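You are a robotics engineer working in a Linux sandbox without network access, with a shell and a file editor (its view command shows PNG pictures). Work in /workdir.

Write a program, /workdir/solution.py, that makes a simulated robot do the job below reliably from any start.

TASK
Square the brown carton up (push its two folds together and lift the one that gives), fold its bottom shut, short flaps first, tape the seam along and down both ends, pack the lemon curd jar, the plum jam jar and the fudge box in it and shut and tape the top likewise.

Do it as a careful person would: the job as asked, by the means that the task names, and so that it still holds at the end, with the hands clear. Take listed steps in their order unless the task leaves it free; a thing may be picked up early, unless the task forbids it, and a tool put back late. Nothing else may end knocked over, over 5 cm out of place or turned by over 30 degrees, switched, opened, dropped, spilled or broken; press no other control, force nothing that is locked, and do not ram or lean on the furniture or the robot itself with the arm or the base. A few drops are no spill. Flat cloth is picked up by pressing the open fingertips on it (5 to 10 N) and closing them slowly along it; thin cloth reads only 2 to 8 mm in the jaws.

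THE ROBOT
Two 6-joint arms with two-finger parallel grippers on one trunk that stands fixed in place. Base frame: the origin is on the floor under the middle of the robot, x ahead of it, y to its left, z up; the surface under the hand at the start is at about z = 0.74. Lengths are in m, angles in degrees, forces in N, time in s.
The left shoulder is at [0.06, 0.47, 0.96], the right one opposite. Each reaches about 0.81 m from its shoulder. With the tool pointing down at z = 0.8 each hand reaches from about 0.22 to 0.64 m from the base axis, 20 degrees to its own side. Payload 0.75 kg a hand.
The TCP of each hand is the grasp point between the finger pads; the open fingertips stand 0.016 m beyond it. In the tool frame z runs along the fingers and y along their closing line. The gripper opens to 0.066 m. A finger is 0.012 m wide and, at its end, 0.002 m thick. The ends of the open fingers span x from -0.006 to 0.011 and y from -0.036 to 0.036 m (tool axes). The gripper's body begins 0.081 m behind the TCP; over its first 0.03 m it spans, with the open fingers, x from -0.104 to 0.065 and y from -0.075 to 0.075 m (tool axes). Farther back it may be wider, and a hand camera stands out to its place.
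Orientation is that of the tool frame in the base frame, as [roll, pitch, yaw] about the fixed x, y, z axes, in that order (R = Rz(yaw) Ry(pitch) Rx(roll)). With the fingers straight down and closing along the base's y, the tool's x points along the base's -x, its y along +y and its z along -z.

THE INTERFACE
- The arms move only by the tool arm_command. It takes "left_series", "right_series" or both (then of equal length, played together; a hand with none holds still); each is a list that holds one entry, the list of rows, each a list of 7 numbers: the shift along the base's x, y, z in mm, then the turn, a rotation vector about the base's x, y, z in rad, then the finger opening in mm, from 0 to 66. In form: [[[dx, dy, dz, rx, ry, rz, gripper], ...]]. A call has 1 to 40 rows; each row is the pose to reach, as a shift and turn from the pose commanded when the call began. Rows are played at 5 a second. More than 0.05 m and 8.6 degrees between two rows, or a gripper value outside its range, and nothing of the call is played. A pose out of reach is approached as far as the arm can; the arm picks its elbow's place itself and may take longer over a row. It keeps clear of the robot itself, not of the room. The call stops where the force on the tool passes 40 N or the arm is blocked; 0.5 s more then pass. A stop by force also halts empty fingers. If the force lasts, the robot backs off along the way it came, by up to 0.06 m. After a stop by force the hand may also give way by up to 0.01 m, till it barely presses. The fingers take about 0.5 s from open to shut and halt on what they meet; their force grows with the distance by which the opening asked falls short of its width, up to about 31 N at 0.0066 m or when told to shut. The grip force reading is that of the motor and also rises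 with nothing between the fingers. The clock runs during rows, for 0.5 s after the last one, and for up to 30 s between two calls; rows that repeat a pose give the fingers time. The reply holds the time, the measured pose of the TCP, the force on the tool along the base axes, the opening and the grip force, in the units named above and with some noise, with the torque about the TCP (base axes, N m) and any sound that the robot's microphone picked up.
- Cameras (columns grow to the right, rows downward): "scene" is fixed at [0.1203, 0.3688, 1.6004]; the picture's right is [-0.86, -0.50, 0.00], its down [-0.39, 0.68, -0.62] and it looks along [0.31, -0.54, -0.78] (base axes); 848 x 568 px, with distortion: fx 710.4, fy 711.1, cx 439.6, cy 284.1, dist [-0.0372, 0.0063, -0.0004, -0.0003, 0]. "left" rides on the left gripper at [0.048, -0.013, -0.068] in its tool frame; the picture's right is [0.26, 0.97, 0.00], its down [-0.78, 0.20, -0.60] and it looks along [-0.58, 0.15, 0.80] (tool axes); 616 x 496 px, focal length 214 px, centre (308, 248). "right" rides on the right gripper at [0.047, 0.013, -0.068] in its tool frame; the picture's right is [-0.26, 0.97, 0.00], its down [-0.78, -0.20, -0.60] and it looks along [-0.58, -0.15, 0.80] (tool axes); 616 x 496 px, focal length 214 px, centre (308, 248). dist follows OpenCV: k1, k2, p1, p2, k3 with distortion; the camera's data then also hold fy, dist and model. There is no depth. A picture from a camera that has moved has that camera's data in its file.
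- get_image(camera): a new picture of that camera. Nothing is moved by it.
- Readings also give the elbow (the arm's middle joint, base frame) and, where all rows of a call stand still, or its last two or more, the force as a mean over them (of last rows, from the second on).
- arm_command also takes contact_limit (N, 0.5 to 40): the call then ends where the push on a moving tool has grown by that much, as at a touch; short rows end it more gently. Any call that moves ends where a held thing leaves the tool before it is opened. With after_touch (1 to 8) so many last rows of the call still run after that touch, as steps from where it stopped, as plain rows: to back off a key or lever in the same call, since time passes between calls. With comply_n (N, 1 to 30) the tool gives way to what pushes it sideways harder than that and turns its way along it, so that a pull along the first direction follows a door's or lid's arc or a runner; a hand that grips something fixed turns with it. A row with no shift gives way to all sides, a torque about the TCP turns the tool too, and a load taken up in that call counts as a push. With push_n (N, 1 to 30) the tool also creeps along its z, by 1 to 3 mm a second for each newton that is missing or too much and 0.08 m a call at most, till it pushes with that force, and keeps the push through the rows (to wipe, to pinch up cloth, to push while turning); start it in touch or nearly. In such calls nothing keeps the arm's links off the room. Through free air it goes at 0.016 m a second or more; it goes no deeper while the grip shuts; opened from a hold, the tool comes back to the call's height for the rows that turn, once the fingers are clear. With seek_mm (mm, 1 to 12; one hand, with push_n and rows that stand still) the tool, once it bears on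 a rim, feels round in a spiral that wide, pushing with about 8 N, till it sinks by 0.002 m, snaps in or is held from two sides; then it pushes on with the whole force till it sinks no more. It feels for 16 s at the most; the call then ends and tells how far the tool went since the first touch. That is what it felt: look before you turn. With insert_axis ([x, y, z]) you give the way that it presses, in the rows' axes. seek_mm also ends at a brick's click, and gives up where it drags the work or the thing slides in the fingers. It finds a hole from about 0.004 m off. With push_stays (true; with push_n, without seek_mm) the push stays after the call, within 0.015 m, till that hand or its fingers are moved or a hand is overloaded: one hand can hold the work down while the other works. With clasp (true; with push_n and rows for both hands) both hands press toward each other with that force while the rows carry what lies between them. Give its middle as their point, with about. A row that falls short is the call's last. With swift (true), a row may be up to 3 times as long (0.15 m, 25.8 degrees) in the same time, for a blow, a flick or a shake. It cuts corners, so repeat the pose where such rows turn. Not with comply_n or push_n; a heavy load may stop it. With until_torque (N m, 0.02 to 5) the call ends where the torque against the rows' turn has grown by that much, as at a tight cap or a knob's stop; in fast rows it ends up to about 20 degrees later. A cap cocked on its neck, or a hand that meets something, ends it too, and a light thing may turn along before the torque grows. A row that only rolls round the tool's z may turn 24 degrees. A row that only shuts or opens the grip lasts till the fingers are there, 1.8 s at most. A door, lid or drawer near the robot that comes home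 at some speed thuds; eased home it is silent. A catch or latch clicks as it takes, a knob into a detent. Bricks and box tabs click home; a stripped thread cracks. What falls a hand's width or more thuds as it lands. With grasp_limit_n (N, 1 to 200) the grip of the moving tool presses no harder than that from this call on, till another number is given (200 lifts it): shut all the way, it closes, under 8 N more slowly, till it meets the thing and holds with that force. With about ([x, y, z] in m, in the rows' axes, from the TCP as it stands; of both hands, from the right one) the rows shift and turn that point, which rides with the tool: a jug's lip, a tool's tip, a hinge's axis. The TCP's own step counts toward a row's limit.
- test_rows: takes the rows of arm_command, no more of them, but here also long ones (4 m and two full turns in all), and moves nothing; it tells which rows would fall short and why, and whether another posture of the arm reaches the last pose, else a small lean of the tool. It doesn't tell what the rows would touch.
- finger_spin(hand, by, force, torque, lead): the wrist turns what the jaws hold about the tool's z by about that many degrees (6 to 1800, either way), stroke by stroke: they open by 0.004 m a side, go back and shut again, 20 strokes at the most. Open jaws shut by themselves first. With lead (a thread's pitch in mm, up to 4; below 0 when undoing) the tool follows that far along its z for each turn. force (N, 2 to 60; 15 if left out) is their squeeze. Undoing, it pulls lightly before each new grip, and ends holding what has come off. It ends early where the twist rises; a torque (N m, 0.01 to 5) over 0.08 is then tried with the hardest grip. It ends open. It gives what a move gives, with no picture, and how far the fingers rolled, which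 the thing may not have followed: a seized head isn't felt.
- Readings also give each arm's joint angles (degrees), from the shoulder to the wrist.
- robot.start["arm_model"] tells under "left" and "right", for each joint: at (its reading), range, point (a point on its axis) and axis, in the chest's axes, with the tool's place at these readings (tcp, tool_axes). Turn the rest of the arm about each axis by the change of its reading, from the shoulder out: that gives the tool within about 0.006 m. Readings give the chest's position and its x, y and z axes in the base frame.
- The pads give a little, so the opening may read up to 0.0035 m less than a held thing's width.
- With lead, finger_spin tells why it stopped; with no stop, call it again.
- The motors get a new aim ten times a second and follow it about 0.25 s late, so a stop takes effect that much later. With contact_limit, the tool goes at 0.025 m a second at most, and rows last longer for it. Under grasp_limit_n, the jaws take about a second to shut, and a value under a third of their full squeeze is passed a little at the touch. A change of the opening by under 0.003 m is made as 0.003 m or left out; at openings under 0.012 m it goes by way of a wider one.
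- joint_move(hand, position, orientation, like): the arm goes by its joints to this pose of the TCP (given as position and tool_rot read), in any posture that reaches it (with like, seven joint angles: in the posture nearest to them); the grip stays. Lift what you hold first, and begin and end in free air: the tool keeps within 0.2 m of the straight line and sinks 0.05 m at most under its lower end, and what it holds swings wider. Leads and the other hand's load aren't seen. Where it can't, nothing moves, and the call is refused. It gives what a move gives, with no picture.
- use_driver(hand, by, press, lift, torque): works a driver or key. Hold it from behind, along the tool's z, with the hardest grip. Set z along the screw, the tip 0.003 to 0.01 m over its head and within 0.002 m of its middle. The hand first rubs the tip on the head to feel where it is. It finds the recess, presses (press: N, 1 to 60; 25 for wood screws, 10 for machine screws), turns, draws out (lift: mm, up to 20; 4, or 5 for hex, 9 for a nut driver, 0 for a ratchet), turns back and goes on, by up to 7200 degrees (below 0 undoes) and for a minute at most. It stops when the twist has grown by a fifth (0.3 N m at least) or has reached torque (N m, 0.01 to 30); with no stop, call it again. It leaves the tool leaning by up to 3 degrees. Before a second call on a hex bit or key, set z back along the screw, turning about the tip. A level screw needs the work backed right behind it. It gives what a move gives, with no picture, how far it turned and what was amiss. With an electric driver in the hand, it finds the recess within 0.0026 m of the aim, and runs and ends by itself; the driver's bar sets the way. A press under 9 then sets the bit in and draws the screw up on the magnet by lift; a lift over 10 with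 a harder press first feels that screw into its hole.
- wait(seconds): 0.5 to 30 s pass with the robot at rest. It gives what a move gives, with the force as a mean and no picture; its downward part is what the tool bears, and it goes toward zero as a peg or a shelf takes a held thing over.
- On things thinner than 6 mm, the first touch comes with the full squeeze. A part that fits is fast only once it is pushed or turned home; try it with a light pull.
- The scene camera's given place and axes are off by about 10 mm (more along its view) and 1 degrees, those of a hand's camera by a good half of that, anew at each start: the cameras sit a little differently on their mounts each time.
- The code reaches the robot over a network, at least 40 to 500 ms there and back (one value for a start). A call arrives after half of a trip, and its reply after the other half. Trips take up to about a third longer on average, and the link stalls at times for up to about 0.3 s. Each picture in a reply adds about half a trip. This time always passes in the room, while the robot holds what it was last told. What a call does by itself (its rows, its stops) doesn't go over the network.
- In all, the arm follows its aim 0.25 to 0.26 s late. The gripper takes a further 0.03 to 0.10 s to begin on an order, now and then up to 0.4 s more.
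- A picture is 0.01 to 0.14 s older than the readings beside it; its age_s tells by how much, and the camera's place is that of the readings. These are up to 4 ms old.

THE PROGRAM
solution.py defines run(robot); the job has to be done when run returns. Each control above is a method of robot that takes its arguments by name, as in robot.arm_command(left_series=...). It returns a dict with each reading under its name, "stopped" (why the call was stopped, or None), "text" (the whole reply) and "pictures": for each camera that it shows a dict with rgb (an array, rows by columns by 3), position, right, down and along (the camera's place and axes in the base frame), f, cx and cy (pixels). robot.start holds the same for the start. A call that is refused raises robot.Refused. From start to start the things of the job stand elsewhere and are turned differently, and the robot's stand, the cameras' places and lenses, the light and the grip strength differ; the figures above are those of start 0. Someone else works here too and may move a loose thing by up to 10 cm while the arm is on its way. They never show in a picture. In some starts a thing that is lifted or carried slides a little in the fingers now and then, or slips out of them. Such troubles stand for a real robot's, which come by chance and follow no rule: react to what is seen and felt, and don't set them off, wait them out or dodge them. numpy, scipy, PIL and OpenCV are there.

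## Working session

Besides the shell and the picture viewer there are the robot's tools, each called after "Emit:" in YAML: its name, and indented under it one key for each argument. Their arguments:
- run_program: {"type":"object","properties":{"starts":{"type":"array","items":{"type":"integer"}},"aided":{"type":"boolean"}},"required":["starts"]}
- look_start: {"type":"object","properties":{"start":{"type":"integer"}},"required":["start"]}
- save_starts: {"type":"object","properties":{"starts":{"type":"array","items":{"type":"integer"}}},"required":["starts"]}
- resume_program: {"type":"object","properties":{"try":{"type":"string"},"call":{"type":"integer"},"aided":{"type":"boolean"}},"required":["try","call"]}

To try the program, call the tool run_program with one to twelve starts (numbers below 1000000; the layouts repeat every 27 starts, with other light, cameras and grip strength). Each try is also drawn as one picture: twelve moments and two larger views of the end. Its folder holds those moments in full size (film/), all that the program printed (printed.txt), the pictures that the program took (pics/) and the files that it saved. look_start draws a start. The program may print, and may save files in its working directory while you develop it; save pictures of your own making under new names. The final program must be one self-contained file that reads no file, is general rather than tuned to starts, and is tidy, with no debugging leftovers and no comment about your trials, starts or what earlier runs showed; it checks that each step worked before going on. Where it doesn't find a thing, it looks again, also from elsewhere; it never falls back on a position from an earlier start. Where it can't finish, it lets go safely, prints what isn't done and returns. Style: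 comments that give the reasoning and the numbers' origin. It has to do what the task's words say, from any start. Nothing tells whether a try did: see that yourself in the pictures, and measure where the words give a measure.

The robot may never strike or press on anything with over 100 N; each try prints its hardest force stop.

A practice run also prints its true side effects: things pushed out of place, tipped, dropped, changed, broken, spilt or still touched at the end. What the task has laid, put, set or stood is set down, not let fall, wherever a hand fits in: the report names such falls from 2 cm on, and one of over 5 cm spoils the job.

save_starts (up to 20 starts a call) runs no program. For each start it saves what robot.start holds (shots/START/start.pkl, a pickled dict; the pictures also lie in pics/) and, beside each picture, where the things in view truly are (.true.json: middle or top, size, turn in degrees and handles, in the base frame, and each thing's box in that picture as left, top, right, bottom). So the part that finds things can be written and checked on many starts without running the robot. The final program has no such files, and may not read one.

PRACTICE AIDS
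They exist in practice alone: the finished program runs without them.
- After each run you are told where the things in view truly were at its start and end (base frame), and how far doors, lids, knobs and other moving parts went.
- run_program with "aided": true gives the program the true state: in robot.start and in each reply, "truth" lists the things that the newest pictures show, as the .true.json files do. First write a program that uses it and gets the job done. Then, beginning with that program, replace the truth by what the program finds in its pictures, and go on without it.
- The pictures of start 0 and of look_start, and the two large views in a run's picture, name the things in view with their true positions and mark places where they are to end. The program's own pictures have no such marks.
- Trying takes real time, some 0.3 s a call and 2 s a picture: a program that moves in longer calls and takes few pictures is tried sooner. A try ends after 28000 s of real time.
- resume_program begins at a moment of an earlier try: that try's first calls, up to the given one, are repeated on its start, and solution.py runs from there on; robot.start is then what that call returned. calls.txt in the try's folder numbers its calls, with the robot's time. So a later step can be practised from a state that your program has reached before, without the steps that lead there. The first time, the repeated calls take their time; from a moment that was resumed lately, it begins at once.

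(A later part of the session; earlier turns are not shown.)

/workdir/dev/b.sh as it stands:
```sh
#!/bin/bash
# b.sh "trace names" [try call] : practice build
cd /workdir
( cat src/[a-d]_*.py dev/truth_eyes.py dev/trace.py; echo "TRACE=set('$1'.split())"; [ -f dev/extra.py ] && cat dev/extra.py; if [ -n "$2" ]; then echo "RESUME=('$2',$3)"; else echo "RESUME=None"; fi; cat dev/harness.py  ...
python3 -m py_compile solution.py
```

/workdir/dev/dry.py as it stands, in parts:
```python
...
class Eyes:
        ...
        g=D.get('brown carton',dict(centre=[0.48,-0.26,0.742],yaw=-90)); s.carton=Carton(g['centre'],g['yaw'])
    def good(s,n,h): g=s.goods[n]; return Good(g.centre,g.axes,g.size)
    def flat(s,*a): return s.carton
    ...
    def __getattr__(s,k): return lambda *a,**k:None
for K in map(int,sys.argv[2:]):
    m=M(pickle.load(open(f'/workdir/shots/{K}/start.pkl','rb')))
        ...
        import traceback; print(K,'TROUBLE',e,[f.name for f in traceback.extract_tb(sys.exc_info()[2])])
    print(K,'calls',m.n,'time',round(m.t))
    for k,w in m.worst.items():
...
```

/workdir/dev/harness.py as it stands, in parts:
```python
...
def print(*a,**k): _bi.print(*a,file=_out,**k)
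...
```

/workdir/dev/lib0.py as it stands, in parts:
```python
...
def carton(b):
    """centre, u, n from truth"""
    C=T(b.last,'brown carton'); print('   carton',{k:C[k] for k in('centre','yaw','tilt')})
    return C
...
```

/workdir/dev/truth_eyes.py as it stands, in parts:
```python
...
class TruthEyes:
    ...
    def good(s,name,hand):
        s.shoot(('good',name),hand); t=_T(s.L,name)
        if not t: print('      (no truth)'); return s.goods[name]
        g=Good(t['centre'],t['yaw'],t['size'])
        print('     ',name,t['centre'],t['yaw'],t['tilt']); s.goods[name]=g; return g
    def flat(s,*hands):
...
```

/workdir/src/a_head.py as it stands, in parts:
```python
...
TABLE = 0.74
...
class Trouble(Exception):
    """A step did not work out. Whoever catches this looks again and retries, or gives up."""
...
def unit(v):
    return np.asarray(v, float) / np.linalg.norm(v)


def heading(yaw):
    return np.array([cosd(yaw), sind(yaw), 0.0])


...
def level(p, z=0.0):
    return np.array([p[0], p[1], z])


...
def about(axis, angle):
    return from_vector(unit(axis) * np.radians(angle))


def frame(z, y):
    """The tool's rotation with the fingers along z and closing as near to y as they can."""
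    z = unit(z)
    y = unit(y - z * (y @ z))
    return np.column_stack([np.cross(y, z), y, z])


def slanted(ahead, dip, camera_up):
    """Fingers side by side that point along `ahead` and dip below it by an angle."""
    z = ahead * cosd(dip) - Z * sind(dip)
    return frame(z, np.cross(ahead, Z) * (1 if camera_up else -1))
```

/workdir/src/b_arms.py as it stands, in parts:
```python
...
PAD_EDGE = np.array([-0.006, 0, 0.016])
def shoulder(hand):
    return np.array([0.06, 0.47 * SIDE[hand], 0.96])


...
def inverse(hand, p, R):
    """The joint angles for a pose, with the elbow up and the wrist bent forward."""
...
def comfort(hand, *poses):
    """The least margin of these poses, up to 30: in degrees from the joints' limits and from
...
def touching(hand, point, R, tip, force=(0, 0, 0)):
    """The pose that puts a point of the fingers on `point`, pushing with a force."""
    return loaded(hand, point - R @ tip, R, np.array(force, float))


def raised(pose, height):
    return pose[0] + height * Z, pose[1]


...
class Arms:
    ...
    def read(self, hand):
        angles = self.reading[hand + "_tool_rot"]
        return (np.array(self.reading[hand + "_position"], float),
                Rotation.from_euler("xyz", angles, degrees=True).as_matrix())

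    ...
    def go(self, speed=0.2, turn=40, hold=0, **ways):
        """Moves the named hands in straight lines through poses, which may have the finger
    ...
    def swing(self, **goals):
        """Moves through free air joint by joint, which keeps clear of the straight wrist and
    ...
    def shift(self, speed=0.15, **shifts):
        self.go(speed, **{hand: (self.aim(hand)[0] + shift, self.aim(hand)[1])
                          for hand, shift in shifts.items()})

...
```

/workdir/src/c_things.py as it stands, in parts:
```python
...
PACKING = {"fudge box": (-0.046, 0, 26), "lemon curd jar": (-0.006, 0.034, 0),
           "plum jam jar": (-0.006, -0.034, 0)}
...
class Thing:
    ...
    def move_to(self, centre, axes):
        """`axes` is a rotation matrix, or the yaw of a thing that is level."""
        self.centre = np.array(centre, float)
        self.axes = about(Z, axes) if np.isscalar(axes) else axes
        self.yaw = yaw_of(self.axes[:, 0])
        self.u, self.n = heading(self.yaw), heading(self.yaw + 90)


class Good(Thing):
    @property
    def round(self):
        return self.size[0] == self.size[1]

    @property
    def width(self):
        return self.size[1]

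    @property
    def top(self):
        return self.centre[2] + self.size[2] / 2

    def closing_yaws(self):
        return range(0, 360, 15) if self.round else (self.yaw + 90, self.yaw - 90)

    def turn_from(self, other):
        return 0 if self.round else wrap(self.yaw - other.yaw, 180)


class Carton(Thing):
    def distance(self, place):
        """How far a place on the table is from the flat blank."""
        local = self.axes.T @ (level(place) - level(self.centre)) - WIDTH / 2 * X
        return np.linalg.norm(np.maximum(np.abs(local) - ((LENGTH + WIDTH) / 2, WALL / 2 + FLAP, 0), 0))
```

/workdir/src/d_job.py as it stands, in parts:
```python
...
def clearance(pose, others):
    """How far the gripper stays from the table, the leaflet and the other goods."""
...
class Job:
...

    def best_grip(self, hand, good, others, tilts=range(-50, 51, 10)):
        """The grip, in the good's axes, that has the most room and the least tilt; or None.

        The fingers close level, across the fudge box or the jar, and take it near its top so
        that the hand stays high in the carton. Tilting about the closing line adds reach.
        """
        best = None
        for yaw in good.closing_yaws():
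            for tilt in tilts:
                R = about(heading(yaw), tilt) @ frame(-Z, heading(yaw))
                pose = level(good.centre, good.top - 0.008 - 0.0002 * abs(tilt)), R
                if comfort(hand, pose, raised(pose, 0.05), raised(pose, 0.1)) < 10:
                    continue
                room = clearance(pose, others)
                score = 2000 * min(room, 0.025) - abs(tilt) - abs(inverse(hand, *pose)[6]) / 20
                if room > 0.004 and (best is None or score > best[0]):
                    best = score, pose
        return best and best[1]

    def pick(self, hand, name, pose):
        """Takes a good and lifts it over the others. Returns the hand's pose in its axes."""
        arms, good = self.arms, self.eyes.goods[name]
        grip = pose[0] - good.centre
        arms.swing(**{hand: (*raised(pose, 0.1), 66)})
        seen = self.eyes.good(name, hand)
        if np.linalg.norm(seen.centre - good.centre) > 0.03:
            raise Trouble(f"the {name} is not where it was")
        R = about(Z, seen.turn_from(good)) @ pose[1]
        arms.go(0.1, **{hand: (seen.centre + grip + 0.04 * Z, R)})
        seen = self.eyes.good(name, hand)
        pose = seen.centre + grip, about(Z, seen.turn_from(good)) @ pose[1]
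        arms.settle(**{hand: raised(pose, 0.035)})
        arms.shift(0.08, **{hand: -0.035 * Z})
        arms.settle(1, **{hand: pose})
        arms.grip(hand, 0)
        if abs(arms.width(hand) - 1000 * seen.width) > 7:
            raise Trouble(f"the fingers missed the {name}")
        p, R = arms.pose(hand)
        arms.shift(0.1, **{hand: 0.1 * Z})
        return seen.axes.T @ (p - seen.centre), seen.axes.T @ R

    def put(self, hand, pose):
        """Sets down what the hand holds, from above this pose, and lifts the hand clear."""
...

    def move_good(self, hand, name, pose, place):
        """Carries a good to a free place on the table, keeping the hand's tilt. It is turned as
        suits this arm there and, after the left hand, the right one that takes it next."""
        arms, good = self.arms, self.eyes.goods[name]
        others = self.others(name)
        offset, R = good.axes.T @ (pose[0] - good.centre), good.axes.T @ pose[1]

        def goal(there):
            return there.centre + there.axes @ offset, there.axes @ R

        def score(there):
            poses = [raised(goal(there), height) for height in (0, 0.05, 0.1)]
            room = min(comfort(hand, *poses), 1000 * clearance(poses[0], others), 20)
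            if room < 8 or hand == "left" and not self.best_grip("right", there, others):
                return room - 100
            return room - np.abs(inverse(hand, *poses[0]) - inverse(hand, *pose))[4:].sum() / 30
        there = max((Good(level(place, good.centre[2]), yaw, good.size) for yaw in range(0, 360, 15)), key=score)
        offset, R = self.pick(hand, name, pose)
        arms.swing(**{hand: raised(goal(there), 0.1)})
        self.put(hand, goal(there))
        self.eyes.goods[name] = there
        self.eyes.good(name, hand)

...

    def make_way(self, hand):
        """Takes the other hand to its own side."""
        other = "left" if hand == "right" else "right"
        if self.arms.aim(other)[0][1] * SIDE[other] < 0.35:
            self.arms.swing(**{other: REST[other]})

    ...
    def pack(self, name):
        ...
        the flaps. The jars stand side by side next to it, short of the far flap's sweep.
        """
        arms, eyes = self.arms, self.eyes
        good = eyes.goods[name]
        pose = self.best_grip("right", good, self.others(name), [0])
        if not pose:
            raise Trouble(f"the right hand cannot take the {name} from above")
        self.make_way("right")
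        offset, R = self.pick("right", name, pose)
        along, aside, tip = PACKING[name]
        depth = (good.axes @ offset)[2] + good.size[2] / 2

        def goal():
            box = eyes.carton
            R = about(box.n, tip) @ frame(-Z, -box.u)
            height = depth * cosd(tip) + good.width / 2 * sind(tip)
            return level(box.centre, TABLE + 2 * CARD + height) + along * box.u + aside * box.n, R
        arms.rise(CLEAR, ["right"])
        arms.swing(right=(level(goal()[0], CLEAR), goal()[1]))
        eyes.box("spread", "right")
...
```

View /workdir/v/a.png

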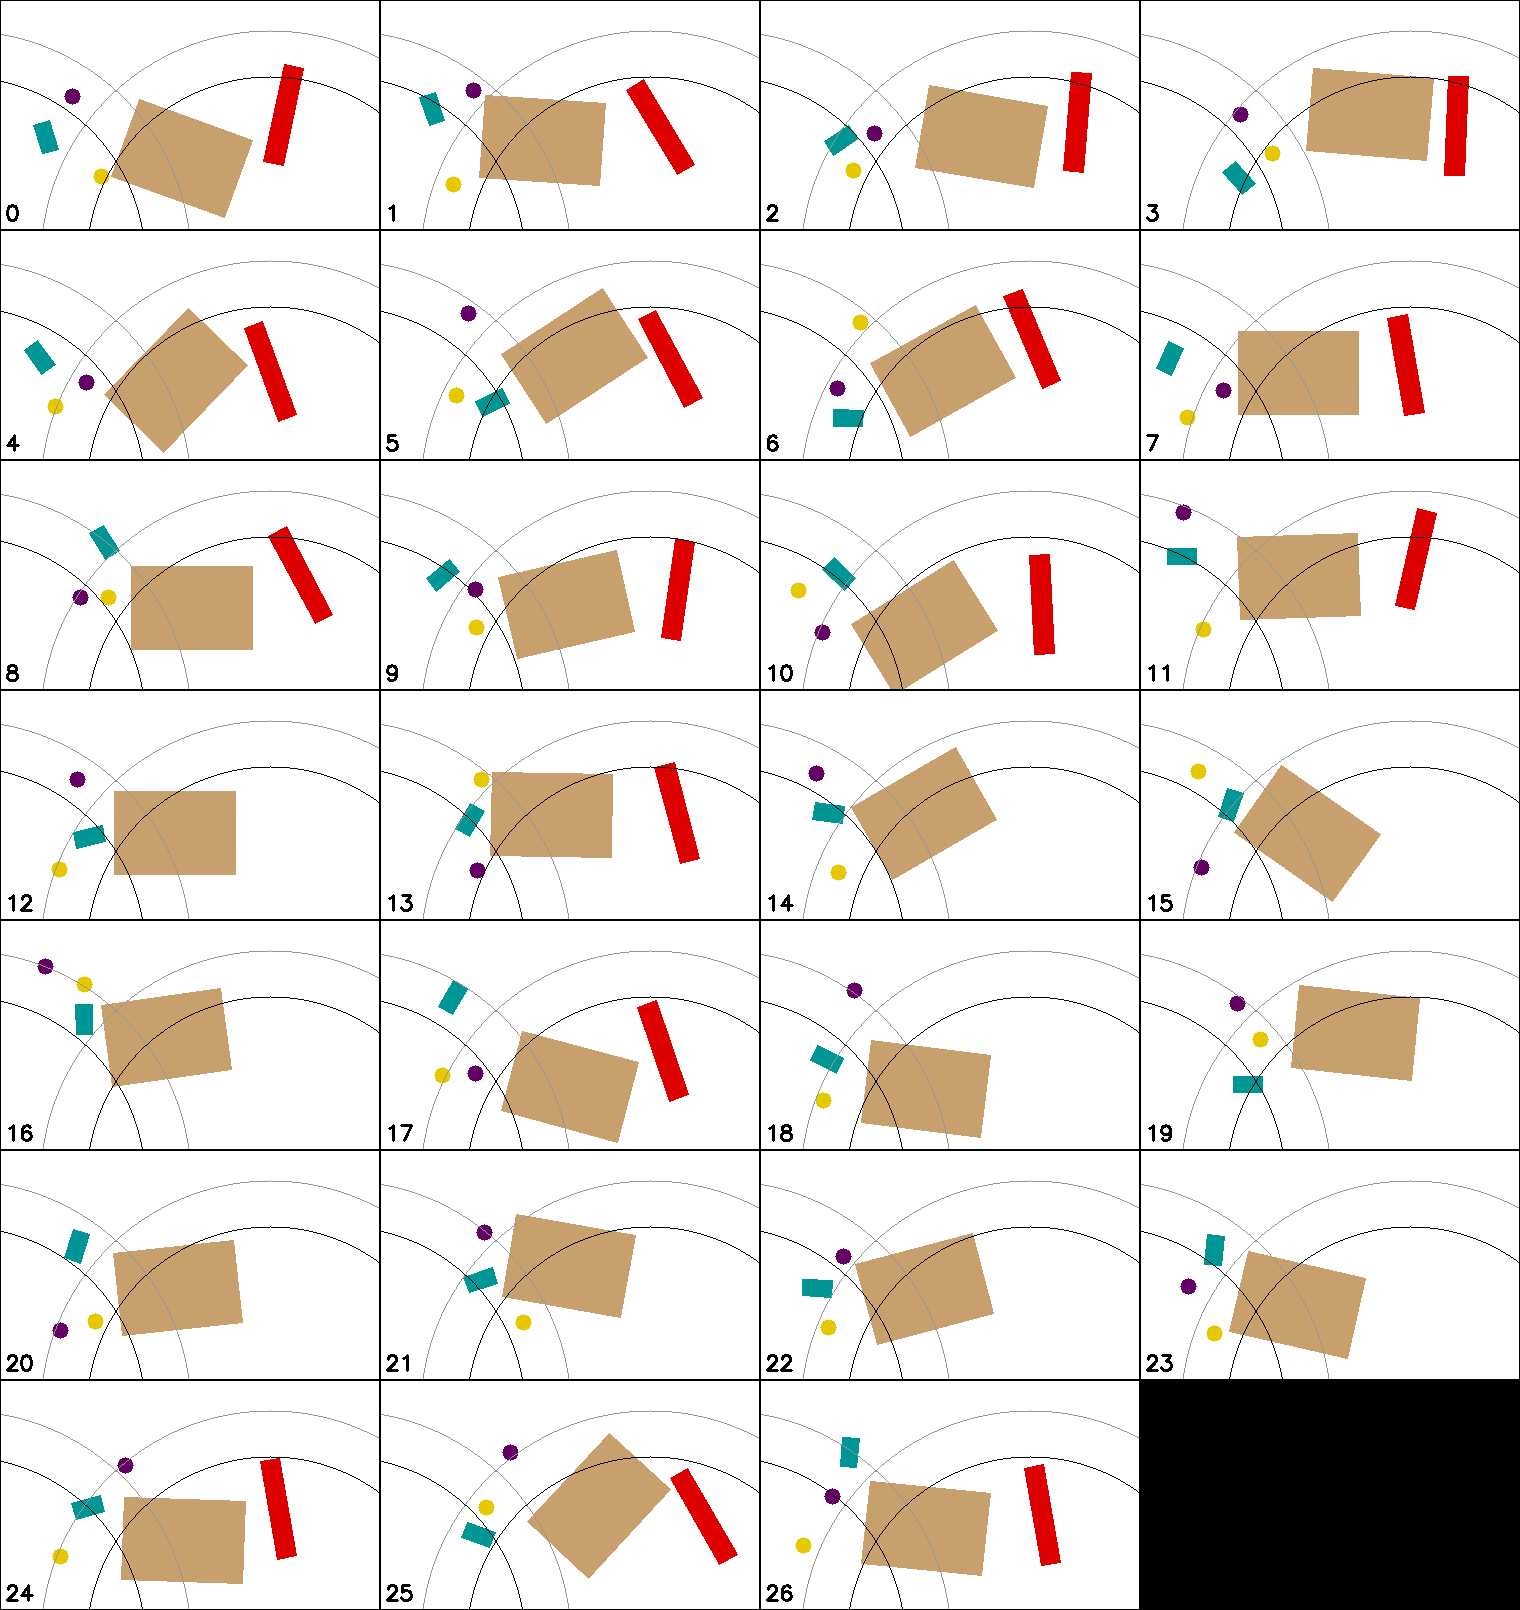

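```bash
cd /workdir; python3 - <<'E'
s=open('src/d_job.py').read()
old=s[s.index("    def best_grip("):s.index("    def pick(")]
new='''    def best_grip(self, hand, good, others, tilts=range(-70, 71, 10)):
        """The grip that has the most room and the least tilt; or None.

        The fingers close level, across the fudge box or the jar, and take it near its top so
        that the hand stays high in the carton. Tilting about the closing line adds reach.
        """
        best = None
        for yaw in good.closing_yaws():
            for tilt in tilts:
                R = about(heading(yaw), tilt) @ frame(-Z, heading(yaw))
                pose = level(good.centre, good.top - 0.008 - 0.00015 * abs(tilt)), R
                margin = comfort(hand, pose, raised(pose, 0.05), raised(pose, 0.1))
                if margin < 6:
                    continue
                room = clearance(pose, others)
                score = (2000 * min(room, 0.025) + 4 * min(margin, 12) - abs(tilt)
                         - abs(inverse(hand, *pose)[6]) / 20)
                if room > 0.004 and (best is None or score > best[0]):
                    best = score, pose
        return best and best[1]

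    def best_put(self, hand, good, pose, place, others):
        """How a good that is held by this grip had best stand at a place; or None. It is turned
        as suits this arm and, after the left hand, the right one that takes it next."""
        choices = []
        for yaw in range(0, 360, 15):
            there = Good(level(place, good.centre[2]), yaw, good.size)
            goal = there.carry(good, pose)
            margin = comfort(hand, goal, raised(goal, 0.05), raised(goal, 0.1))
            if margin >= 8 and clearance(goal, others) > 0.004:
                wrist = np.abs(inverse(hand, *goal) - inverse(hand, *pose))[4:].sum()
                choices.append((wrist / 30 - min(margin, 15), yaw, there))
        for _, _, there in sorted(choices):
            if hand == "right" or self.best_grip("right", there, others, range(-40, 41, 10)):
                return there
            if good.round:
                break
        return None

'''
s=s.replace(old,new)
old=s[s.index("    def move_good("):s.index("    def make_way(")]
new='''    def move_good(self, hand, name, pose, there):
        """Carries a good to a free place on the table."""
        self.make_way(hand)
        pose = self.pick(hand, name, pose)
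        goal = there.carry(self.eyes.goods[name], pose)
        self.arms.swing(**{hand: raised(goal, 0.1)})
        self.put(hand, goal)
        self.eyes.goods[name] = there
        self.eyes.good(name, hand)

    def draw_nearer(self, name):
        """Draws the fudge box toward the robot under the left fingertips' pads."""
        arms, good = self.arms, self.eyes.goods[name]
        ahead = unit(level(good.centre - shoulder("left")))
        top = level(good.centre, good.top)
        R = max((slanted(about(Z, yaw) @ ahead, dip, True) for yaw in range(-40, 41, 10) for dip in (45, 55)),
                key=lambda R: comfort("left", (top, R), (top + 0.1 * Z, R), (top - 0.08 * X, R)))
        self.make_way("left")
        arms.swing(left=(*touching("left", top + 0.1 * Z, R, PAD_EDGE), 25))
        good = self.eyes.good(name, "left")
        top = level(good.centre, good.top)
        arms.go(0.1, left=touching("left", top + 0.02 * Z, R, PAD_EDGE))
        arms.go(0.05, left=[touching("left", top - way * X, R, PAD_EDGE, -5 * Z) for way in (0, 0.08)])
        arms.shift(left=0.12 * Z)
        good.move_to(good.centre - 0.08 * X, good.axes)
        self.eyes.good(name, "left")

    def others(self, name):
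        return [good for key, good in self.eyes.goods.items() if key != name]

    def handover_places(self, name):
        """Free places beside the carton, the nearest to the right arm first. The table reaches
        0.04 m past x = 0.33 and y = 0.085, and past every place where a good has stood."""
        stood = np.array([(0.33, 0.085, 0)] + self.stood)
        places = [np.array([x, y, 0]) for x in np.arange(stood[:, 0].min(), 0.5, 0.02)
                  for y in np.arange(stood[:, 1].max(), -0.08, -0.02)]
        free = [place for place in places if self.eyes.carton.distance(place) > 0.055
                and all(np.linalg.norm(level(other.centre) - place) > 0.1 for other in self.others(name))]
        return sorted(free, key=lambda place: np.linalg.norm(place - shoulder("right")))

    def plan_move(self, name, store):
        """The hand, the grip and the place for a good's next move toward the store; or None."""
        good, others = self.eyes.goods[name], self.others(name)
        for hand, places in (("right", [store]), ("left", self.handover_places(name))):
            pose = self.best_grip(hand, good, others)
            for place in places if pose else ():
                there = self.best_put(hand, good, pose, place, others)
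                if there:
                    return hand, name, pose, there
        return None

    def clear_goods(self):
        """Stands the goods beyond the gun, where the right hand can take them from above."""
        goods = self.eyes.goods
        self.stood = [good.centre for good in goods.values()]
        beyond = self.eyes.gun.centre[1] - 0.2
        stores = [np.array([x, beyond - y, 0]) for x, y in ((0.36, 0.11), (0.47, 0), (0.36, 0))]
        for _ in range(10):
            waiting = sorted((name for name in goods if goods[name].centre[1] > beyond + 0.1),
                             key=lambda name: np.linalg.norm(goods[name].centre - shoulder("right")))
            if not waiting:
                return
            plan = next(filter(None, (self.plan_move(name, stores[3 - len(waiting)]) for name in waiting)), None)
            if plan:
                self.move_good(*plan)
            elif "fudge box" in waiting:
                self.draw_nearer("fudge box")
            else:
                break
        raise Trouble("no hand can take the " + " or the ".join(waiting))

'''
s=s.replace(old,new)
s=s.replace("""        \"\"\"Takes a good and lifts it over the others. Returns the hand's pose in its axes.\"\"\"""","""        \"\"\"Takes a good and lifts it over the others. Returns the pose that the hand took it in.\"\"\"""")
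s=s.replace("""        p, R = arms.pose(hand)
        arms.shift(0.1, **{hand: 0.1 * Z})
        return seen.axes.T @ (p - seen.centre), seen.axes.T @ R
""","""        pose = arms.pose(hand)
        arms.shift(0.1, **{hand: 0.1 * Z})
        return pose
""")
s=s.replace("""        offset, R = self.pick("right", name, pose)
        along, aside, tip = PACKING[name]
        depth = (good.axes @ offset)[2] + good.size[2] / 2
""","""        depth = self.pick("right", name, pose)[0][2] - TABLE
        along, aside, tip = PACKING[name]
""")
open('src/d_job.py','w').write(s)
s=open('src/c_things.py').read()
s=s.replace("""

class Good(Thing):""","""
    def carry(self, before, pose):
        \"\"\"Where a pose goes when it rides along from the thing `before` to this one.\"\"\"
        turn = self.axes @ before.axes.T
        return self.centre + turn @ (pose[0] - before.centre), turn @ pose[1]


class Good(Thing):""")
open('src/c_things.py','w').write(s)
s=open('dev/truth_eyes.py').read()
s=s.replace("g=Good(t['centre'],t['yaw'],t['size'])\n","g=Good(t['centre'],s.goods[name].yaw+Good(t['centre'],t['yaw'],t['size']).turn_from(s.goods[name]),t['size'])\n")
open('dev/truth_eyes.py','w').write(s)
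s=open('dev/dry.py').read()
s=s.replace("    print(K,'calls',m.n,'time',round(m.t))","    print(K,'calls',m.n,'time',round(m.t),LOG); LOG.clear()")
s=s.replace("for K in map(","""LOG=[]
_mg=Job.move_good; _dn=Job.draw_nearer
def mg(s,hand,name,pose,there): LOG.append(f"{hand[0]}{name[0]}{np.degrees(np.arccos(-pose[1][2,2])):.0f}"+(str(np.round(there.centre[:2],2)) if hand=='left' else '')); _mg(s,hand,name,pose,there)
def dn(s,name): LOG.append('DRAW'); _dn(s,name)
Job.move_good=mg; Job.draw_nearer=dn
for K in map(""")
open('dev/dry.py','w').write(s)
E
time python3 dev/dry.py first $(seq 0 26) 2>&1 | grep -v "  !" | cut -c1-200
```

```text
0 calls 64 time 133 ['rl10', 'lp10[0.31 0.07]', 'rp10', 'lf0[0.31 0.07]', 'rf20']
1 calls 64 time 143 ['rl30', 'lp30[0.29 0.11]', 'rp20', 'lf0[0.29 0.11]', 'rf30']
2 calls 52 time 113 ['rl10', 'rp20', 'lf0[ 0.33 -0.04]', 'rf0']
3 calls 40 time 94 ['rl0', 'rf10', 'rp40']
4 calls 52 time 114 ['rp30', 'rl40', 'lf0[0.32 0.09]', 'rf20']
5 calls 52 time 114 ['rf0', 'rl30', 'lp30[ 0.33 -0.04]', 'rp0']
6 calls 52 time 112 ['rf10', 'rp30', 'll30[ 0.28 -0.01]', 'rl0']
7 calls 52 time 114 ['rp30', 'rl50', 'lf0[0.28 0.12]', 'rf30']
8 TROUBLE no hand can take the fudge box ['<module>', 'clear_goods']
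8 calls 56 time 122 ['rl20', 'rp40', 'DRAW', 'DRAW', 'DRAW', 'DRAW', 'DRAW', 'DRAW', 'DRAW', 'DRAW']
9 calls 52 time 112 ['rl10', 'rp30', 'lf0[0.33 0.02]', 'rf0']
10 calls 64 time 132 ['rp40', 'lf0[0.43 0.05]', 'rf30', 'll0[0.43 0.05]', 'rl20']
11 calls 64 time 143 ['rl40', 'lf0[0.33 0.1 ]', 'rf20', 'lp40[0.33 0.1 ]', 'rp20']
12 calls 52 time 114 ['rf40', 'rl40', 'lp20[0.31 0.07]', 'rp10']
13 calls 64 time 140 ['rp10', 'lf0[0.3  0.04]', 'rf0', 'll30[0.3  0.04]', 'rl0']
14 calls 64 time 141 ['rl20', 'lf0[0.3  0.04]', 'rf0', 'lp20[0.3  0.04]', 'rp0']
15 calls 64 time 135 ['rp40', 'lf10[0.31 0.01]', 'rf0', 'll20[0.31 0.01]', 'rl0']
16 calls 75 time 160 ['lf20[0.33 0.07]', 'rf20', 'll40[0.33 0.07]', 'rl10', 'lp40[0.33 0.07]', 'rp10']
17 calls 52 time 112 ['rp20', 'rl40', 'lf30[0.35 0.02]', 'rf0']
18 calls 64 time 139 ['rl30', 'lf0[0.3 0.1]', 'rf20', 'lp40[0.3 0.1]', 'rp20']
19 calls 52 time 109 ['rf0', 'rl20', 'lp40[ 0.33 -0.08]', 'rp0']
20 calls 52 time 112 ['rl10', 'rp40', 'lf20[0.3  0.05]', 'rf0']
21 calls 64 time 129 ['rl0', 'lf10[ 0.33 -0.08]', 'rf0', 'lp40[ 0.33 -0.08]', 'rp0']
22 calls 64 time 137 ['rl30', 'lp10[0.31 0.08]', 'rp10', 'lf0[0.31 0.08]', 'rf10']
23 calls 64 time 134 ['rl20', 'lf10[0.34 0.12]', 'rf30', 'lp0[0.34 0.12]', 'rp30']
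24 calls 52 time 111 ['rl40', 'lf0[0.31 0.05]', 'rf10', 'rp40']
25 calls 40 time 92 ['rf20', 'rl30', 'rp50']
26 TROUBLE no hand can take the fudge box ['<module>', 'clear_goods']
26 calls 71 time 143 ['lp0[ 0.33 -0.02]', 'rp0', 'll0[ 0.33 -0.02]', 'rl0', 'DRAW', 'DRAW', 'DRAW', 'DRAW', 'DRAW', 'DRAW']
real	0m11.797s
user	0m11.672s
sys	0m0.137s
```

```bash
cd /workdir; python3 - <<'E'
s=open('src/d_job.py').read()
s=s.replace('''The table reaches
        0.04 m past x = 0.33 and y = 0.085, and past every place where a good has stood."""
        stood = np.array([(0.33, 0.085, 0)] + self.stood)
        places = [np.array([x, y, 0]) for x in np.arange(stood[:, 0].min(), 0.5, 0.02)
                  for y in np.arange(stood[:, 1].max(), -0.08, -0.02)]''','''The table reaches
        0.04 m past x = 0.33 and y = 0.085, and as far left as any good has stood."""
        places = [np.array([x, y, 0]) for x in np.arange(0.33, 0.5, 0.02)
                  for y in np.arange(max(0.085, self.leftmost - 0.01), -0.08, -0.02)]''')
s=s.replace("self.stood = [good.centre for good in goods.values()]","self.leftmost = max(good.centre[1] for good in goods.values())")
open('src/d_job.py','w').write(s)
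s=open('dev/dry.py').read()
s=s.replace("return Good(g.centre,g.axes,g.size)","s.goods[n]=Good(g.centre,g.axes,g.size); return s.goods[n]")
open('dev/dry.py','w').write(s)
E
python3 dev/dry.py first $(seq 0 26) 2>&1 | egrep "TROUBLE|DRAW" | cut -c1-200; bash dev/b.sh "slide_flat square_up turn_over crease shut_long_flaps tape pack spread_long_flaps draw_nearer turn_to_work_place"
```

```text
8 calls 45 time 107 ['rl20', 'rp40', 'DRAW', 'rf40']
26 calls 79 time 163 ['lp0[ 0.33 -0.03]', 'rp0', 'll0[ 0.33 -0.03]', 'rl0', 'DRAW', 'lf30[ 0.33 -0.07]', 'rf0']
```

Emit:
run_program:
  starts: [11,4,3,8]
  aided: true

```text
start 11: the program ran to its end; ended at 41 s after 35 calls; force stops 0; side effects: gift fudge broken; gift fudge is still touched; picture: runs/055_start11/film.png
truly, at the start (base frame, m): brown carton middle [0.494, -0.057, 0.742], turned -88.0 degrees; lemon curd jar middle [0.336, 0.157, 0.772], turned 67.0 degrees; brown carton inside top [0.452, -0.058, 0.818], turned -88.0 degrees; plum jam jar middle [0.69, 0.217, 0.772], turned 40.0 degrees; fudge box middle [0.558, 0.223, 0.757], turned 90.0 degrees; brown carton left bottom flap middle [0.411, -0.029, 0.748], turned to 0.0 degrees (shut 90.0, open 0.0); brown carton front bottom flap middle [0.408, -0.06, 0.742], turned to 0.0 degrees (shut 90.0, open 0.0); brown carton back bottom flap middle [0.413, -0.209, 0.751], turned to 0.0 degrees (shut 90.0, open 0.0); brown carton left wall middle [0.493, -0.027, 0.748], turned to 2.0 degrees (shut 90.0, open 0.0); brown carton right bottom flap middle [0.418, -0.239, 0.744], turned to -0.0 degrees (shut 90.0, open 0.0); brown carton back wall middle [0.499, -0.207, 0.751], turned to 178.0 degrees (shut 90.0, open 0.0); brown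 carton left top flap middle [0.576, -0.024, 0.748], turned to 0.0 degrees (shut 90.0, open 0.0); brown carton right wall middle [0.5, -0.237, 0.744], turned to 2.0 degrees (shut 90.0, open 0.0); brown carton front top flap middle [0.581, -0.054, 0.742], turned to 0.0 degrees (shut 90.0, open 0.0); brown carton back top flap middle [0.586, -0.204, 0.751], turned to 0.0 degrees (shut 90.0, open 0.0)
truly, at the end (base frame, m): brown carton middle [0.494, -0.057, 0.742], turned -88.0 degrees; lemon curd jar middle [0.362, -0.795, 0.772], turned -104.0 degrees; brown carton inside top [0.452, -0.058, 0.818], turned -88.0 degrees; plum jam jar middle [0.69, 0.217, 0.772], turned 40.0 degrees; fudge box middle [0.558, 0.223, 0.758], turned 90.0 degrees; brown carton left top flap middle [0.576, -0.024, 0.748], turned to 0.0 degrees (shut 90.0, open 0.0); brown carton left wall middle [0.493, -0.027, 0.748], turned to 2.0 degrees (shut 90.0, open 0.0); brown carton front top flap middle [0.581, -0.054, 0.742], turned to 0.0 degrees (shut 90.0, open 0.0); brown carton left bottom flap middle [0.411, -0.029, 0.748], turned to 0.0 degrees (shut 90.0, open 0.0); brown carton front bottom flap middle [0.408, -0.06, 0.742], turned to 0.0 degrees (shut 90.0, open 0.0); red tape gun middle [0.549, -0.487, 0.769], turned -13.0 degrees; carton leaflet middle [0.812, -0.106, 0.873], turned -85.0 degrees; brown carton back top flap middle [0.586, -0.204, 0.751], turned to 0.0 degrees (shut 90.0, open 0.0); brown carton back wall middle [0.499, -0.207, 0.751], turned to 178.0 degrees (shut 90.0, open 0.0)
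truly, parts that move: brown carton left bottom flap turns from 90 (shut) to 0 (open) degrees: 0 at the start, 0 to 0 on the way, 0 at the end; brown carton front bottom flap turns from 90 (shut) to 0 (open) degrees: 0 at the start, 0 to 0 on the way, 0 at the end; brown carton back bottom flap turns from 90 (shut) to 0 (open) degrees: 0 at the start, 0 to 0 on the way, 0 at the end; brown carton left wall turns from 90 (shut) to 0 (open) degrees: 2 at the start, 2 to 2 on the way, 2 at the end; brown carton right bottom flap turns from 90 (shut) to 0 (open) degrees: -0 at the start, -0 to -0 on the way, -0 at the end; brown carton back wall turns from 90 (shut) to 0 (open) degrees: 178 at the start, 178 to 178 on the way, 178 at the end; brown carton left top flap turns from 90 (shut) to 0 (open) degrees: 0 at the start, 0 to 0 on the way, 0 at the end; brown carton right wall turns from 90 (shut) to 0 (open) degrees: 2 at the start, 2 to 2 on the way, 2 at the end
ost recent call last):
  File "solution.py", line 1192, in run
    try: _run(REC)
         ~~~~^^^^^
  File "solution.py", line 1030, in run
    Job(robot).work()
    ~~~~~~~~~~~~~~~^^
  File "solution.py", line 1007, in work
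    self.clear_goods()
    ~~~~~~~~~~~~~~~~^^
  File "solution.py", line 524, in clear_goods
    self.move_good(*plan)
    ~~~~~~~~~~~~~~^^^^^^^
  File "solution.py", line 464, in move_good
    pose = self.pick(hand, name, pose)
  File "solution.py", line 447, in pick
    raise Trouble(f"the fingers missed the {name}")
<run_path>.Trouble: the fingers missed the fudge box

start 4: the program ran to its end; ended at 93 s after 74 calls; force stops 0; side effects: gift fudge broken; gift fudge is still touched; picture: runs/055_start4/film.png
truly, at the start (base frame, m): brown carton middle [0.341, -0.131, 0.742], turned -44.0 degrees; lemon curd jar middle [0.315, 0.182, 0.772], turned -136.0 degrees; brown carton inside top [0.312, -0.161, 0.818], turned -44.0 degrees; plum jam jar middle [0.387, 0.087, 0.772], turned 77.0 degrees; fudge box middle [0.463, 0.229, 0.757], turned 36.0 degrees; brown carton left wall middle [0.319, -0.11, 0.748], turned to 2.0 degrees (shut 90.0, open 0.0); brown carton left bottom flap middle [0.262, -0.169, 0.748], turned to 0.0 degrees (shut 90.0, open 0.0); brown carton left top flap middle [0.377, -0.051, 0.748], turned to 0.0 degrees (shut 90.0, open 0.0); brown carton front bottom flap middle [0.281, -0.193, 0.742], turned to 0.0 degrees (shut 90.0, open 0.0); brown carton front top flap middle [0.401, -0.069, 0.742], turned to 0.0 degrees (shut 90.0, open 0.0); brown carton back wall middle [0.449, -0.235, 0.751], turned to 178.0 degrees (shut 90.0, open 0.0); brown carton back bottom flap middle [0.389, -0.297, 0.751], turned to 0.0 degrees (shut 90.0, open 0.0); brown carton back top flap middle [0.509, -0.173, 0.751], turned to 0.0 degrees (shut 90.0, open 0.0); red tape gun middle [0.422, -0.47, 0.769], turned 20.0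 degrees
truly, at the end (base frame, m): brown carton inside top [0.312, -0.161, 0.818], turned -44.0 degrees; fudge box middle [0.429, 0.046, 0.758], turned 17.0 degrees; brown carton left top flap middle [0.377, -0.051, 0.748], turned to 0.0 degrees (shut 90.0, open 0.0); brown carton front top flap middle [0.401, -0.069, 0.742], turned to 0.0 degrees (shut 90.0, open 0.0); brown carton left wall middle [0.319, -0.11, 0.748], turned to 2.0 degrees (shut 90.0, open 0.0); brown carton back top flap middle [0.509, -0.173, 0.751], turned to 0.0 degrees (shut 90.0, open 0.0); brown carton left bottom flap middle [0.262, -0.169, 0.748], turned to 0.0 degrees (shut 90.0, open 0.0); brown carton front bottom flap middle [0.281, -0.193, 0.742], turned to 0.0 degrees (shut 90.0, open 0.0); brown carton back wall middle [0.449, -0.235, 0.751], turned to 178.0 degrees (shut 90.0, open 0.0); brown carton back bottom flap middle [0.389, -0.297, 0.751], turned to 0.0 degrees (shut 90.0, open 0.0); carton leaflet middle [0.764, -0.245, 0.873], turned -98.0 degrees
truly, parts that move: brown carton left wall turns from 90 (shut) to 0 (open) degrees: 2 at the start, 2 to 2 on the way, 2 at the end; brown carton left bottom flap turns from 90 (shut) to 0 (open) degrees: 0 at the start, 0 to 0 on the way, 0 at the end; brown carton left top flap turns from 90 (shut) to 0 (open) degrees: 0 at the start, 0 to 0 on the way, 0 at the end; brown carton front bottom flap turns from 90 (shut) to 0 (open) degrees: 0 at the start, 0 to 0 on the way, 0 at the end; brown carton front top flap turns from 90 (shut) to 0 (open) degrees: 0 at the start, 0 to 0 on the way, 0 at the end; brown carton back wall turns from 90 (shut) to 0 (open) degrees: 178 at the start, 178 to 178 on the way, 178 at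 the end; brown carton back bottom flap turns from 90 (shut) to 0 (open) degrees: 0 at the start, 0 to 0 on the way, 0 at the end; brown carton back top flap turns from 90 (shut) to 0 (open) degrees: 0 at the start, 0 to 0 on the way, 0 at the end
ost recent call last):
  File "solution.py", line 1192, in run
    try: _run(REC)
         ~~~~^^^^^
  File "solution.py", line 1030, in run
    Job(robot).work()
    ~~~~~~~~~~~~~~~^^
  File "solution.py", line 1007, in work
    self.clear_goods()
    ~~~~~~~~~~~~~~~~^^
  File "solution.py", line 524, in clear_goods
    self.move_good(*plan)
    ~~~~~~~~~~~~~~^^^^^^^
  File "solution.py", line 464, in move_good
    pose = self.pick(hand, name, pose)
  File "solution.py", line 447, in pick
    raise Trouble(f"the fingers missed the {name}")
<run_path>.Trouble: the fingers missed the fudge box

start 3: the program ran to its end; ended at 73 s after 55 calls; force stops 0; side effects: none; picture: runs/055_start3/film.png
truly, at the start (base frame, m): lemon curd jar middle [0.385, -0.052, 0.772], turned -82.0 degrees; brown carton inside top [0.468, -0.268, 0.818], turned -95.0 degrees; plum jam jar middle [0.503, 0.044, 0.772], turned -117.0 degrees; fudge box middle [0.31, 0.05, 0.757], turned 42.0 degrees; brown carton back bottom flap middle [0.41, -0.413, 0.751], turned to 0.0 degrees (shut 90.0, open 0.0); brown carton right bottom flap middle [0.411, -0.444, 0.744], turned to -0.0 degrees (shut 90.0, open 0.0); brown carton back wall middle [0.496, -0.421, 0.751], turned to 178.0 degrees (shut 90.0, open 0.0); brown carton front bottom flap middle [0.424, -0.264, 0.742], turned to 0.0 degrees (shut 90.0, open 0.0); brown carton right wall middle [0.493, -0.451, 0.744], turned to 2.0 degrees (shut 90.0, open 0.0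); brown carton left bottom flap middle [0.43, -0.234, 0.748], turned to 0.0 degrees (shut 90.0, open 0.0); brown carton left wall middle [0.512, -0.242, 0.748], turned to 2.0 degrees (shut 90.0, open 0.0); brown carton back top flap middle [0.582, -0.429, 0.751], turned to 0.0 degrees (shut 90.0, open 0.0); brown carton right top flap middle [0.575, -0.459, 0.744], turned to -0.0 degrees (shut 90.0, open 0.0); brown carton front top flap middle [0.596, -0.28, 0.742], turned to 0.0 degrees (shut 90.0, open 0.0); red tape gun middle [0.468, -0.609, 0.769], turned -2.0 degrees; brown carton left top flap middle [0.594, -0.25, 0.748], turned to 0.0 degrees (shut 90.0, open 0.0)
truly, at the end (base frame, m): brown carton middle [0.51, -0.272, 0.742], turned -95.0 degrees; lemon curd jar middle [0.367, -0.936, 0.772], turned 164.0 degrees; brown carton inside top [0.468, -0.268, 0.818], turned -95.0 degrees; plum jam jar middle [0.499, 0.052, 0.772], turned -118.0 degrees; fudge box middle [0.469, -0.829, 0.757], turned -62.0 degrees; brown carton left wall middle [0.512, -0.242, 0.748], turned to 2.0 degrees (shut 90.0, open 0.0); brown carton left bottom flap middle [0.43, -0.234, 0.748], turned to 0.0 degrees (shut 90.0, open 0.0); brown carton left top flap middle [0.594, -0.25, 0.748], turned to 0.0 degrees (shut 90.0, open 0.0); brown carton front bottom flap middle [0.424, -0.264, 0.742], turned to 0.0 degrees (shut 90.0, open 0.0); brown carton front top flap middle [0.596, -0.28, 0.742], turned to 0.0 degrees (shut 90.0, open 0.0); carton leaflet middle [0.811, -0.232, 0.873], turned -86.0 degrees; brown carton back wall middle [0.496, -0.421, 0.751], turned to 178.0 degrees (shut 90.0, open 0.0); brown carton back bottom flap middle [0.41, -0.413, 0.751], turned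 to 0.0 degrees (shut 90.0, open 0.0)
truly, parts that move: brown carton back bottom flap turns from 90 (shut) to 0 (open) degrees: 0 at the start, 0 to 0 on the way, 0 at the end; brown carton right bottom flap turns from 90 (shut) to 0 (open) degrees: -0 at the start, -0 to -0 on the way, -0 at the end; brown carton back wall turns from 90 (shut) to 0 (open) degrees: 178 at the start, 178 to 178 on the way, 178 at the end; brown carton front bottom flap turns from 90 (shut) to 0 (open) degrees: 0 at the start, 0 to 0 on the way, 0 at the end; brown carton right wall turns from 90 (shut) to 0 (open) degrees: 2 at the start, 2 to 2 on the way, 2 at the end; brown carton left bottom flap turns from 90 (shut) to 0 (open) degrees: 0 at the start, 0 to 0 on the way, 0 at the end; brown carton left wall turns from 90 (shut) to 0 (open) degrees: 2 at the start, 2 to 2 on the way, 2 at the end; brown carton back top flap turns from 90 (shut) to 0 (open) degrees: 0 at the start, 0 to 0 on the way, 0 at the end
 recent call last):
  File "solution.py", line 1192, in run
    try: _run(REC)
         ~~~~^^^^^
  File "solution.py", line 1030, in run
    Job(robot).work()
    ~~~~~~~~~~~~~~~^^
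  File "solution.py", line 1007, in work
    self.clear_goods()
    ~~~~~~~~~~~~~~~~^^
  File "solution.py", line 524, in clear_goods
    self.move_good(*plan)
    ~~~~~~~~~~~~~~^^^^^^^
  File "solution.py", line 464, in move_good
    pose = self.pick(hand, name, pose)
  File "solution.py", line 447, in pick
    raise Trouble(f"the fingers missed the {name}")
<run_path>.Trouble: the fingers missed the plum jam jar

start 8: the program ran to its end; ended at 99 s after 65 calls; force stops 0; side effects: gift fudge broken; gift fudge is still touched; picture: runs/055_start8/film.png
truly, at the start (base frame, m): brown carton middle [0.401, -0.157, 0.742], turned -90.0 degrees; lemon curd jar middle [0.433, 0.02, 0.772], turned -168.0 degrees; brown carton inside top [0.359, -0.157, 0.818], turned -90.0 degrees; plum jam jar middle [0.432, 0.107, 0.772], turned 180.0 degrees; fudge box middle [0.601, 0.034, 0.757], turned -148.0 degrees; brown carton back bottom flap middle [0.314, -0.307, 0.751], turned to 0.0 degrees (shut 90.0, open 0.0); brown carton back wall middle [0.401, -0.307, 0.751], turned to 178.0 degrees (shut 90.0, open 0.0); brown carton left bottom flap middle [0.318, -0.127, 0.748], turned to 0.0 degrees (shut 90.0, open 0.0); brown carton left wall middle [0.401, -0.127, 0.748], turned to 2.0 degrees (shut 90.0, open 0.0); brown carton front bottom flap middle [0.314, -0.157, 0.742], turned to 0.0 degrees (shut 90.0, open 0.0); brown carton right bottom flap middle [0.318, -0.337, 0.744], turned to -0.0 degrees (shut 90.0, open 0.0); brown carton right wall middle [0.401, -0.338, 0.744], turned to 2.0 degrees (shut 90.0, open 0.0); brown carton back top flap middle [0.487, -0.307, 0.751], turned to 0.0 degrees (shut 90.0, open 0.0); brown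 carton left top flap middle [0.483, -0.127, 0.748], turned to 0.0 degrees (shut 90.0, open 0.0); brown carton front top flap middle [0.487, -0.158, 0.742], turned to 0.0 degrees (shut 90.0, open 0.0); brown carton right top flap middle [0.483, -0.338, 0.744], turned to -0.0 degrees (shut 90.0, open 0.0)
truly, at the end (base frame, m): brown carton middle [0.401, -0.157, 0.742], turned -90.0 degrees; brown carton inside top [0.359, -0.157, 0.818], turned -90.0 degrees; fudge box middle [0.525, 0.045, 0.758], turned -143.0 degrees; brown carton left top flap middle [0.483, -0.127, 0.748], turned to 0.0 degrees (shut 90.0, open 0.0); brown carton front top flap middle [0.487, -0.158, 0.742], turned to 0.0 degrees (shut 90.0, open 0.0); brown carton left wall middle [0.401, -0.127, 0.748], turned to 2.0 degrees (shut 90.0, open 0.0); brown carton left bottom flap middle [0.318, -0.127, 0.748], turned to 0.0 degrees (shut 90.0, open 0.0); brown carton front bottom flap middle [0.314, -0.157, 0.742], turned to 0.0 degrees (shut 90.0, open 0.0); brown carton back top flap middle [0.487, -0.307, 0.751], turned to 0.0 degrees (shut 90.0, open 0.0); brown carton back wall middle [0.401, -0.307, 0.751], turned to 178.0 degrees (shut 90.0, open 0.0); brown carton right top flap middle [0.483, -0.338, 0.744], turned to -0.0 degrees (shut 90.0, open 0.0); brown carton right wall middle [0.401, -0.338, 0.744], turned to 2.0 degrees (shut 90.0, open 0.0); brown carton back bottom flap middle [0.314, -0.307, 0.751], turned to 0.0 degrees (shut 90.0, open 0.0); brown carton right bottom flap middle [0.318, -0.337, 0.744], turned to -0.0 degrees (shut 90.0, open 0.0)
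truly, parts that move: brown carton back bottom flap turns from 90 (shut) to 0 (open) degrees: 0 at the start, 0 to 0 on the way, 0 at the end; brown carton back wall turns from 90 (shut) to 0 (open) degrees: 178 at the start, 178 to 178 on the way, 178 at the end; brown carton left bottom flap turns from 90 (shut) to 0 (open) degrees: 0 at the start, 0 to 0 on the way, 0 at the end; brown carton left wall turns from 90 (shut) to 0 (open) degrees: 2 at the start, 2 to 2 on the way, 2 at the end; brown carton front bottom flap turns from 90 (shut) to 0 (open) degrees: 0 at the start, 0 to 0 on the way, 0 at the end; brown carton right bottom flap turns from 90 (shut) to 0 (open) degrees: -0 at the start, -0 to -0 on the way, -0 at the end; brown carton right wall turns from 90 (shut) to 0 (open) degrees: 2 at the start, 2 to 2 on the way, 2 at the end; brown carton back top flap turns from 90 (shut) to 0 (open) degrees: 0 at the start, 0 to 0 on the way, 0 at the end
ost recent call last):
  File "solution.py", line 1192, in run
    try: _run(REC)
         ~~~~^^^^^
  File "solution.py", line 1030, in run
    Job(robot).work()
    ~~~~~~~~~~~~~~~^^
  File "solution.py", line 1007, in work
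    self.clear_goods()
    ~~~~~~~~~~~~~~~~^^
  File "solution.py", line 524, in clear_goods
    self.move_good(*plan)
    ~~~~~~~~~~~~~~^^^^^^^
  File "solution.py", line 464, in move_good
    pose = self.pick(hand, name, pose)
  File "solution.py", line 447, in pick
    raise Trouble(f"the fingers missed the {name}")
<run_path>.Trouble: the fingers missed the fudge box
```

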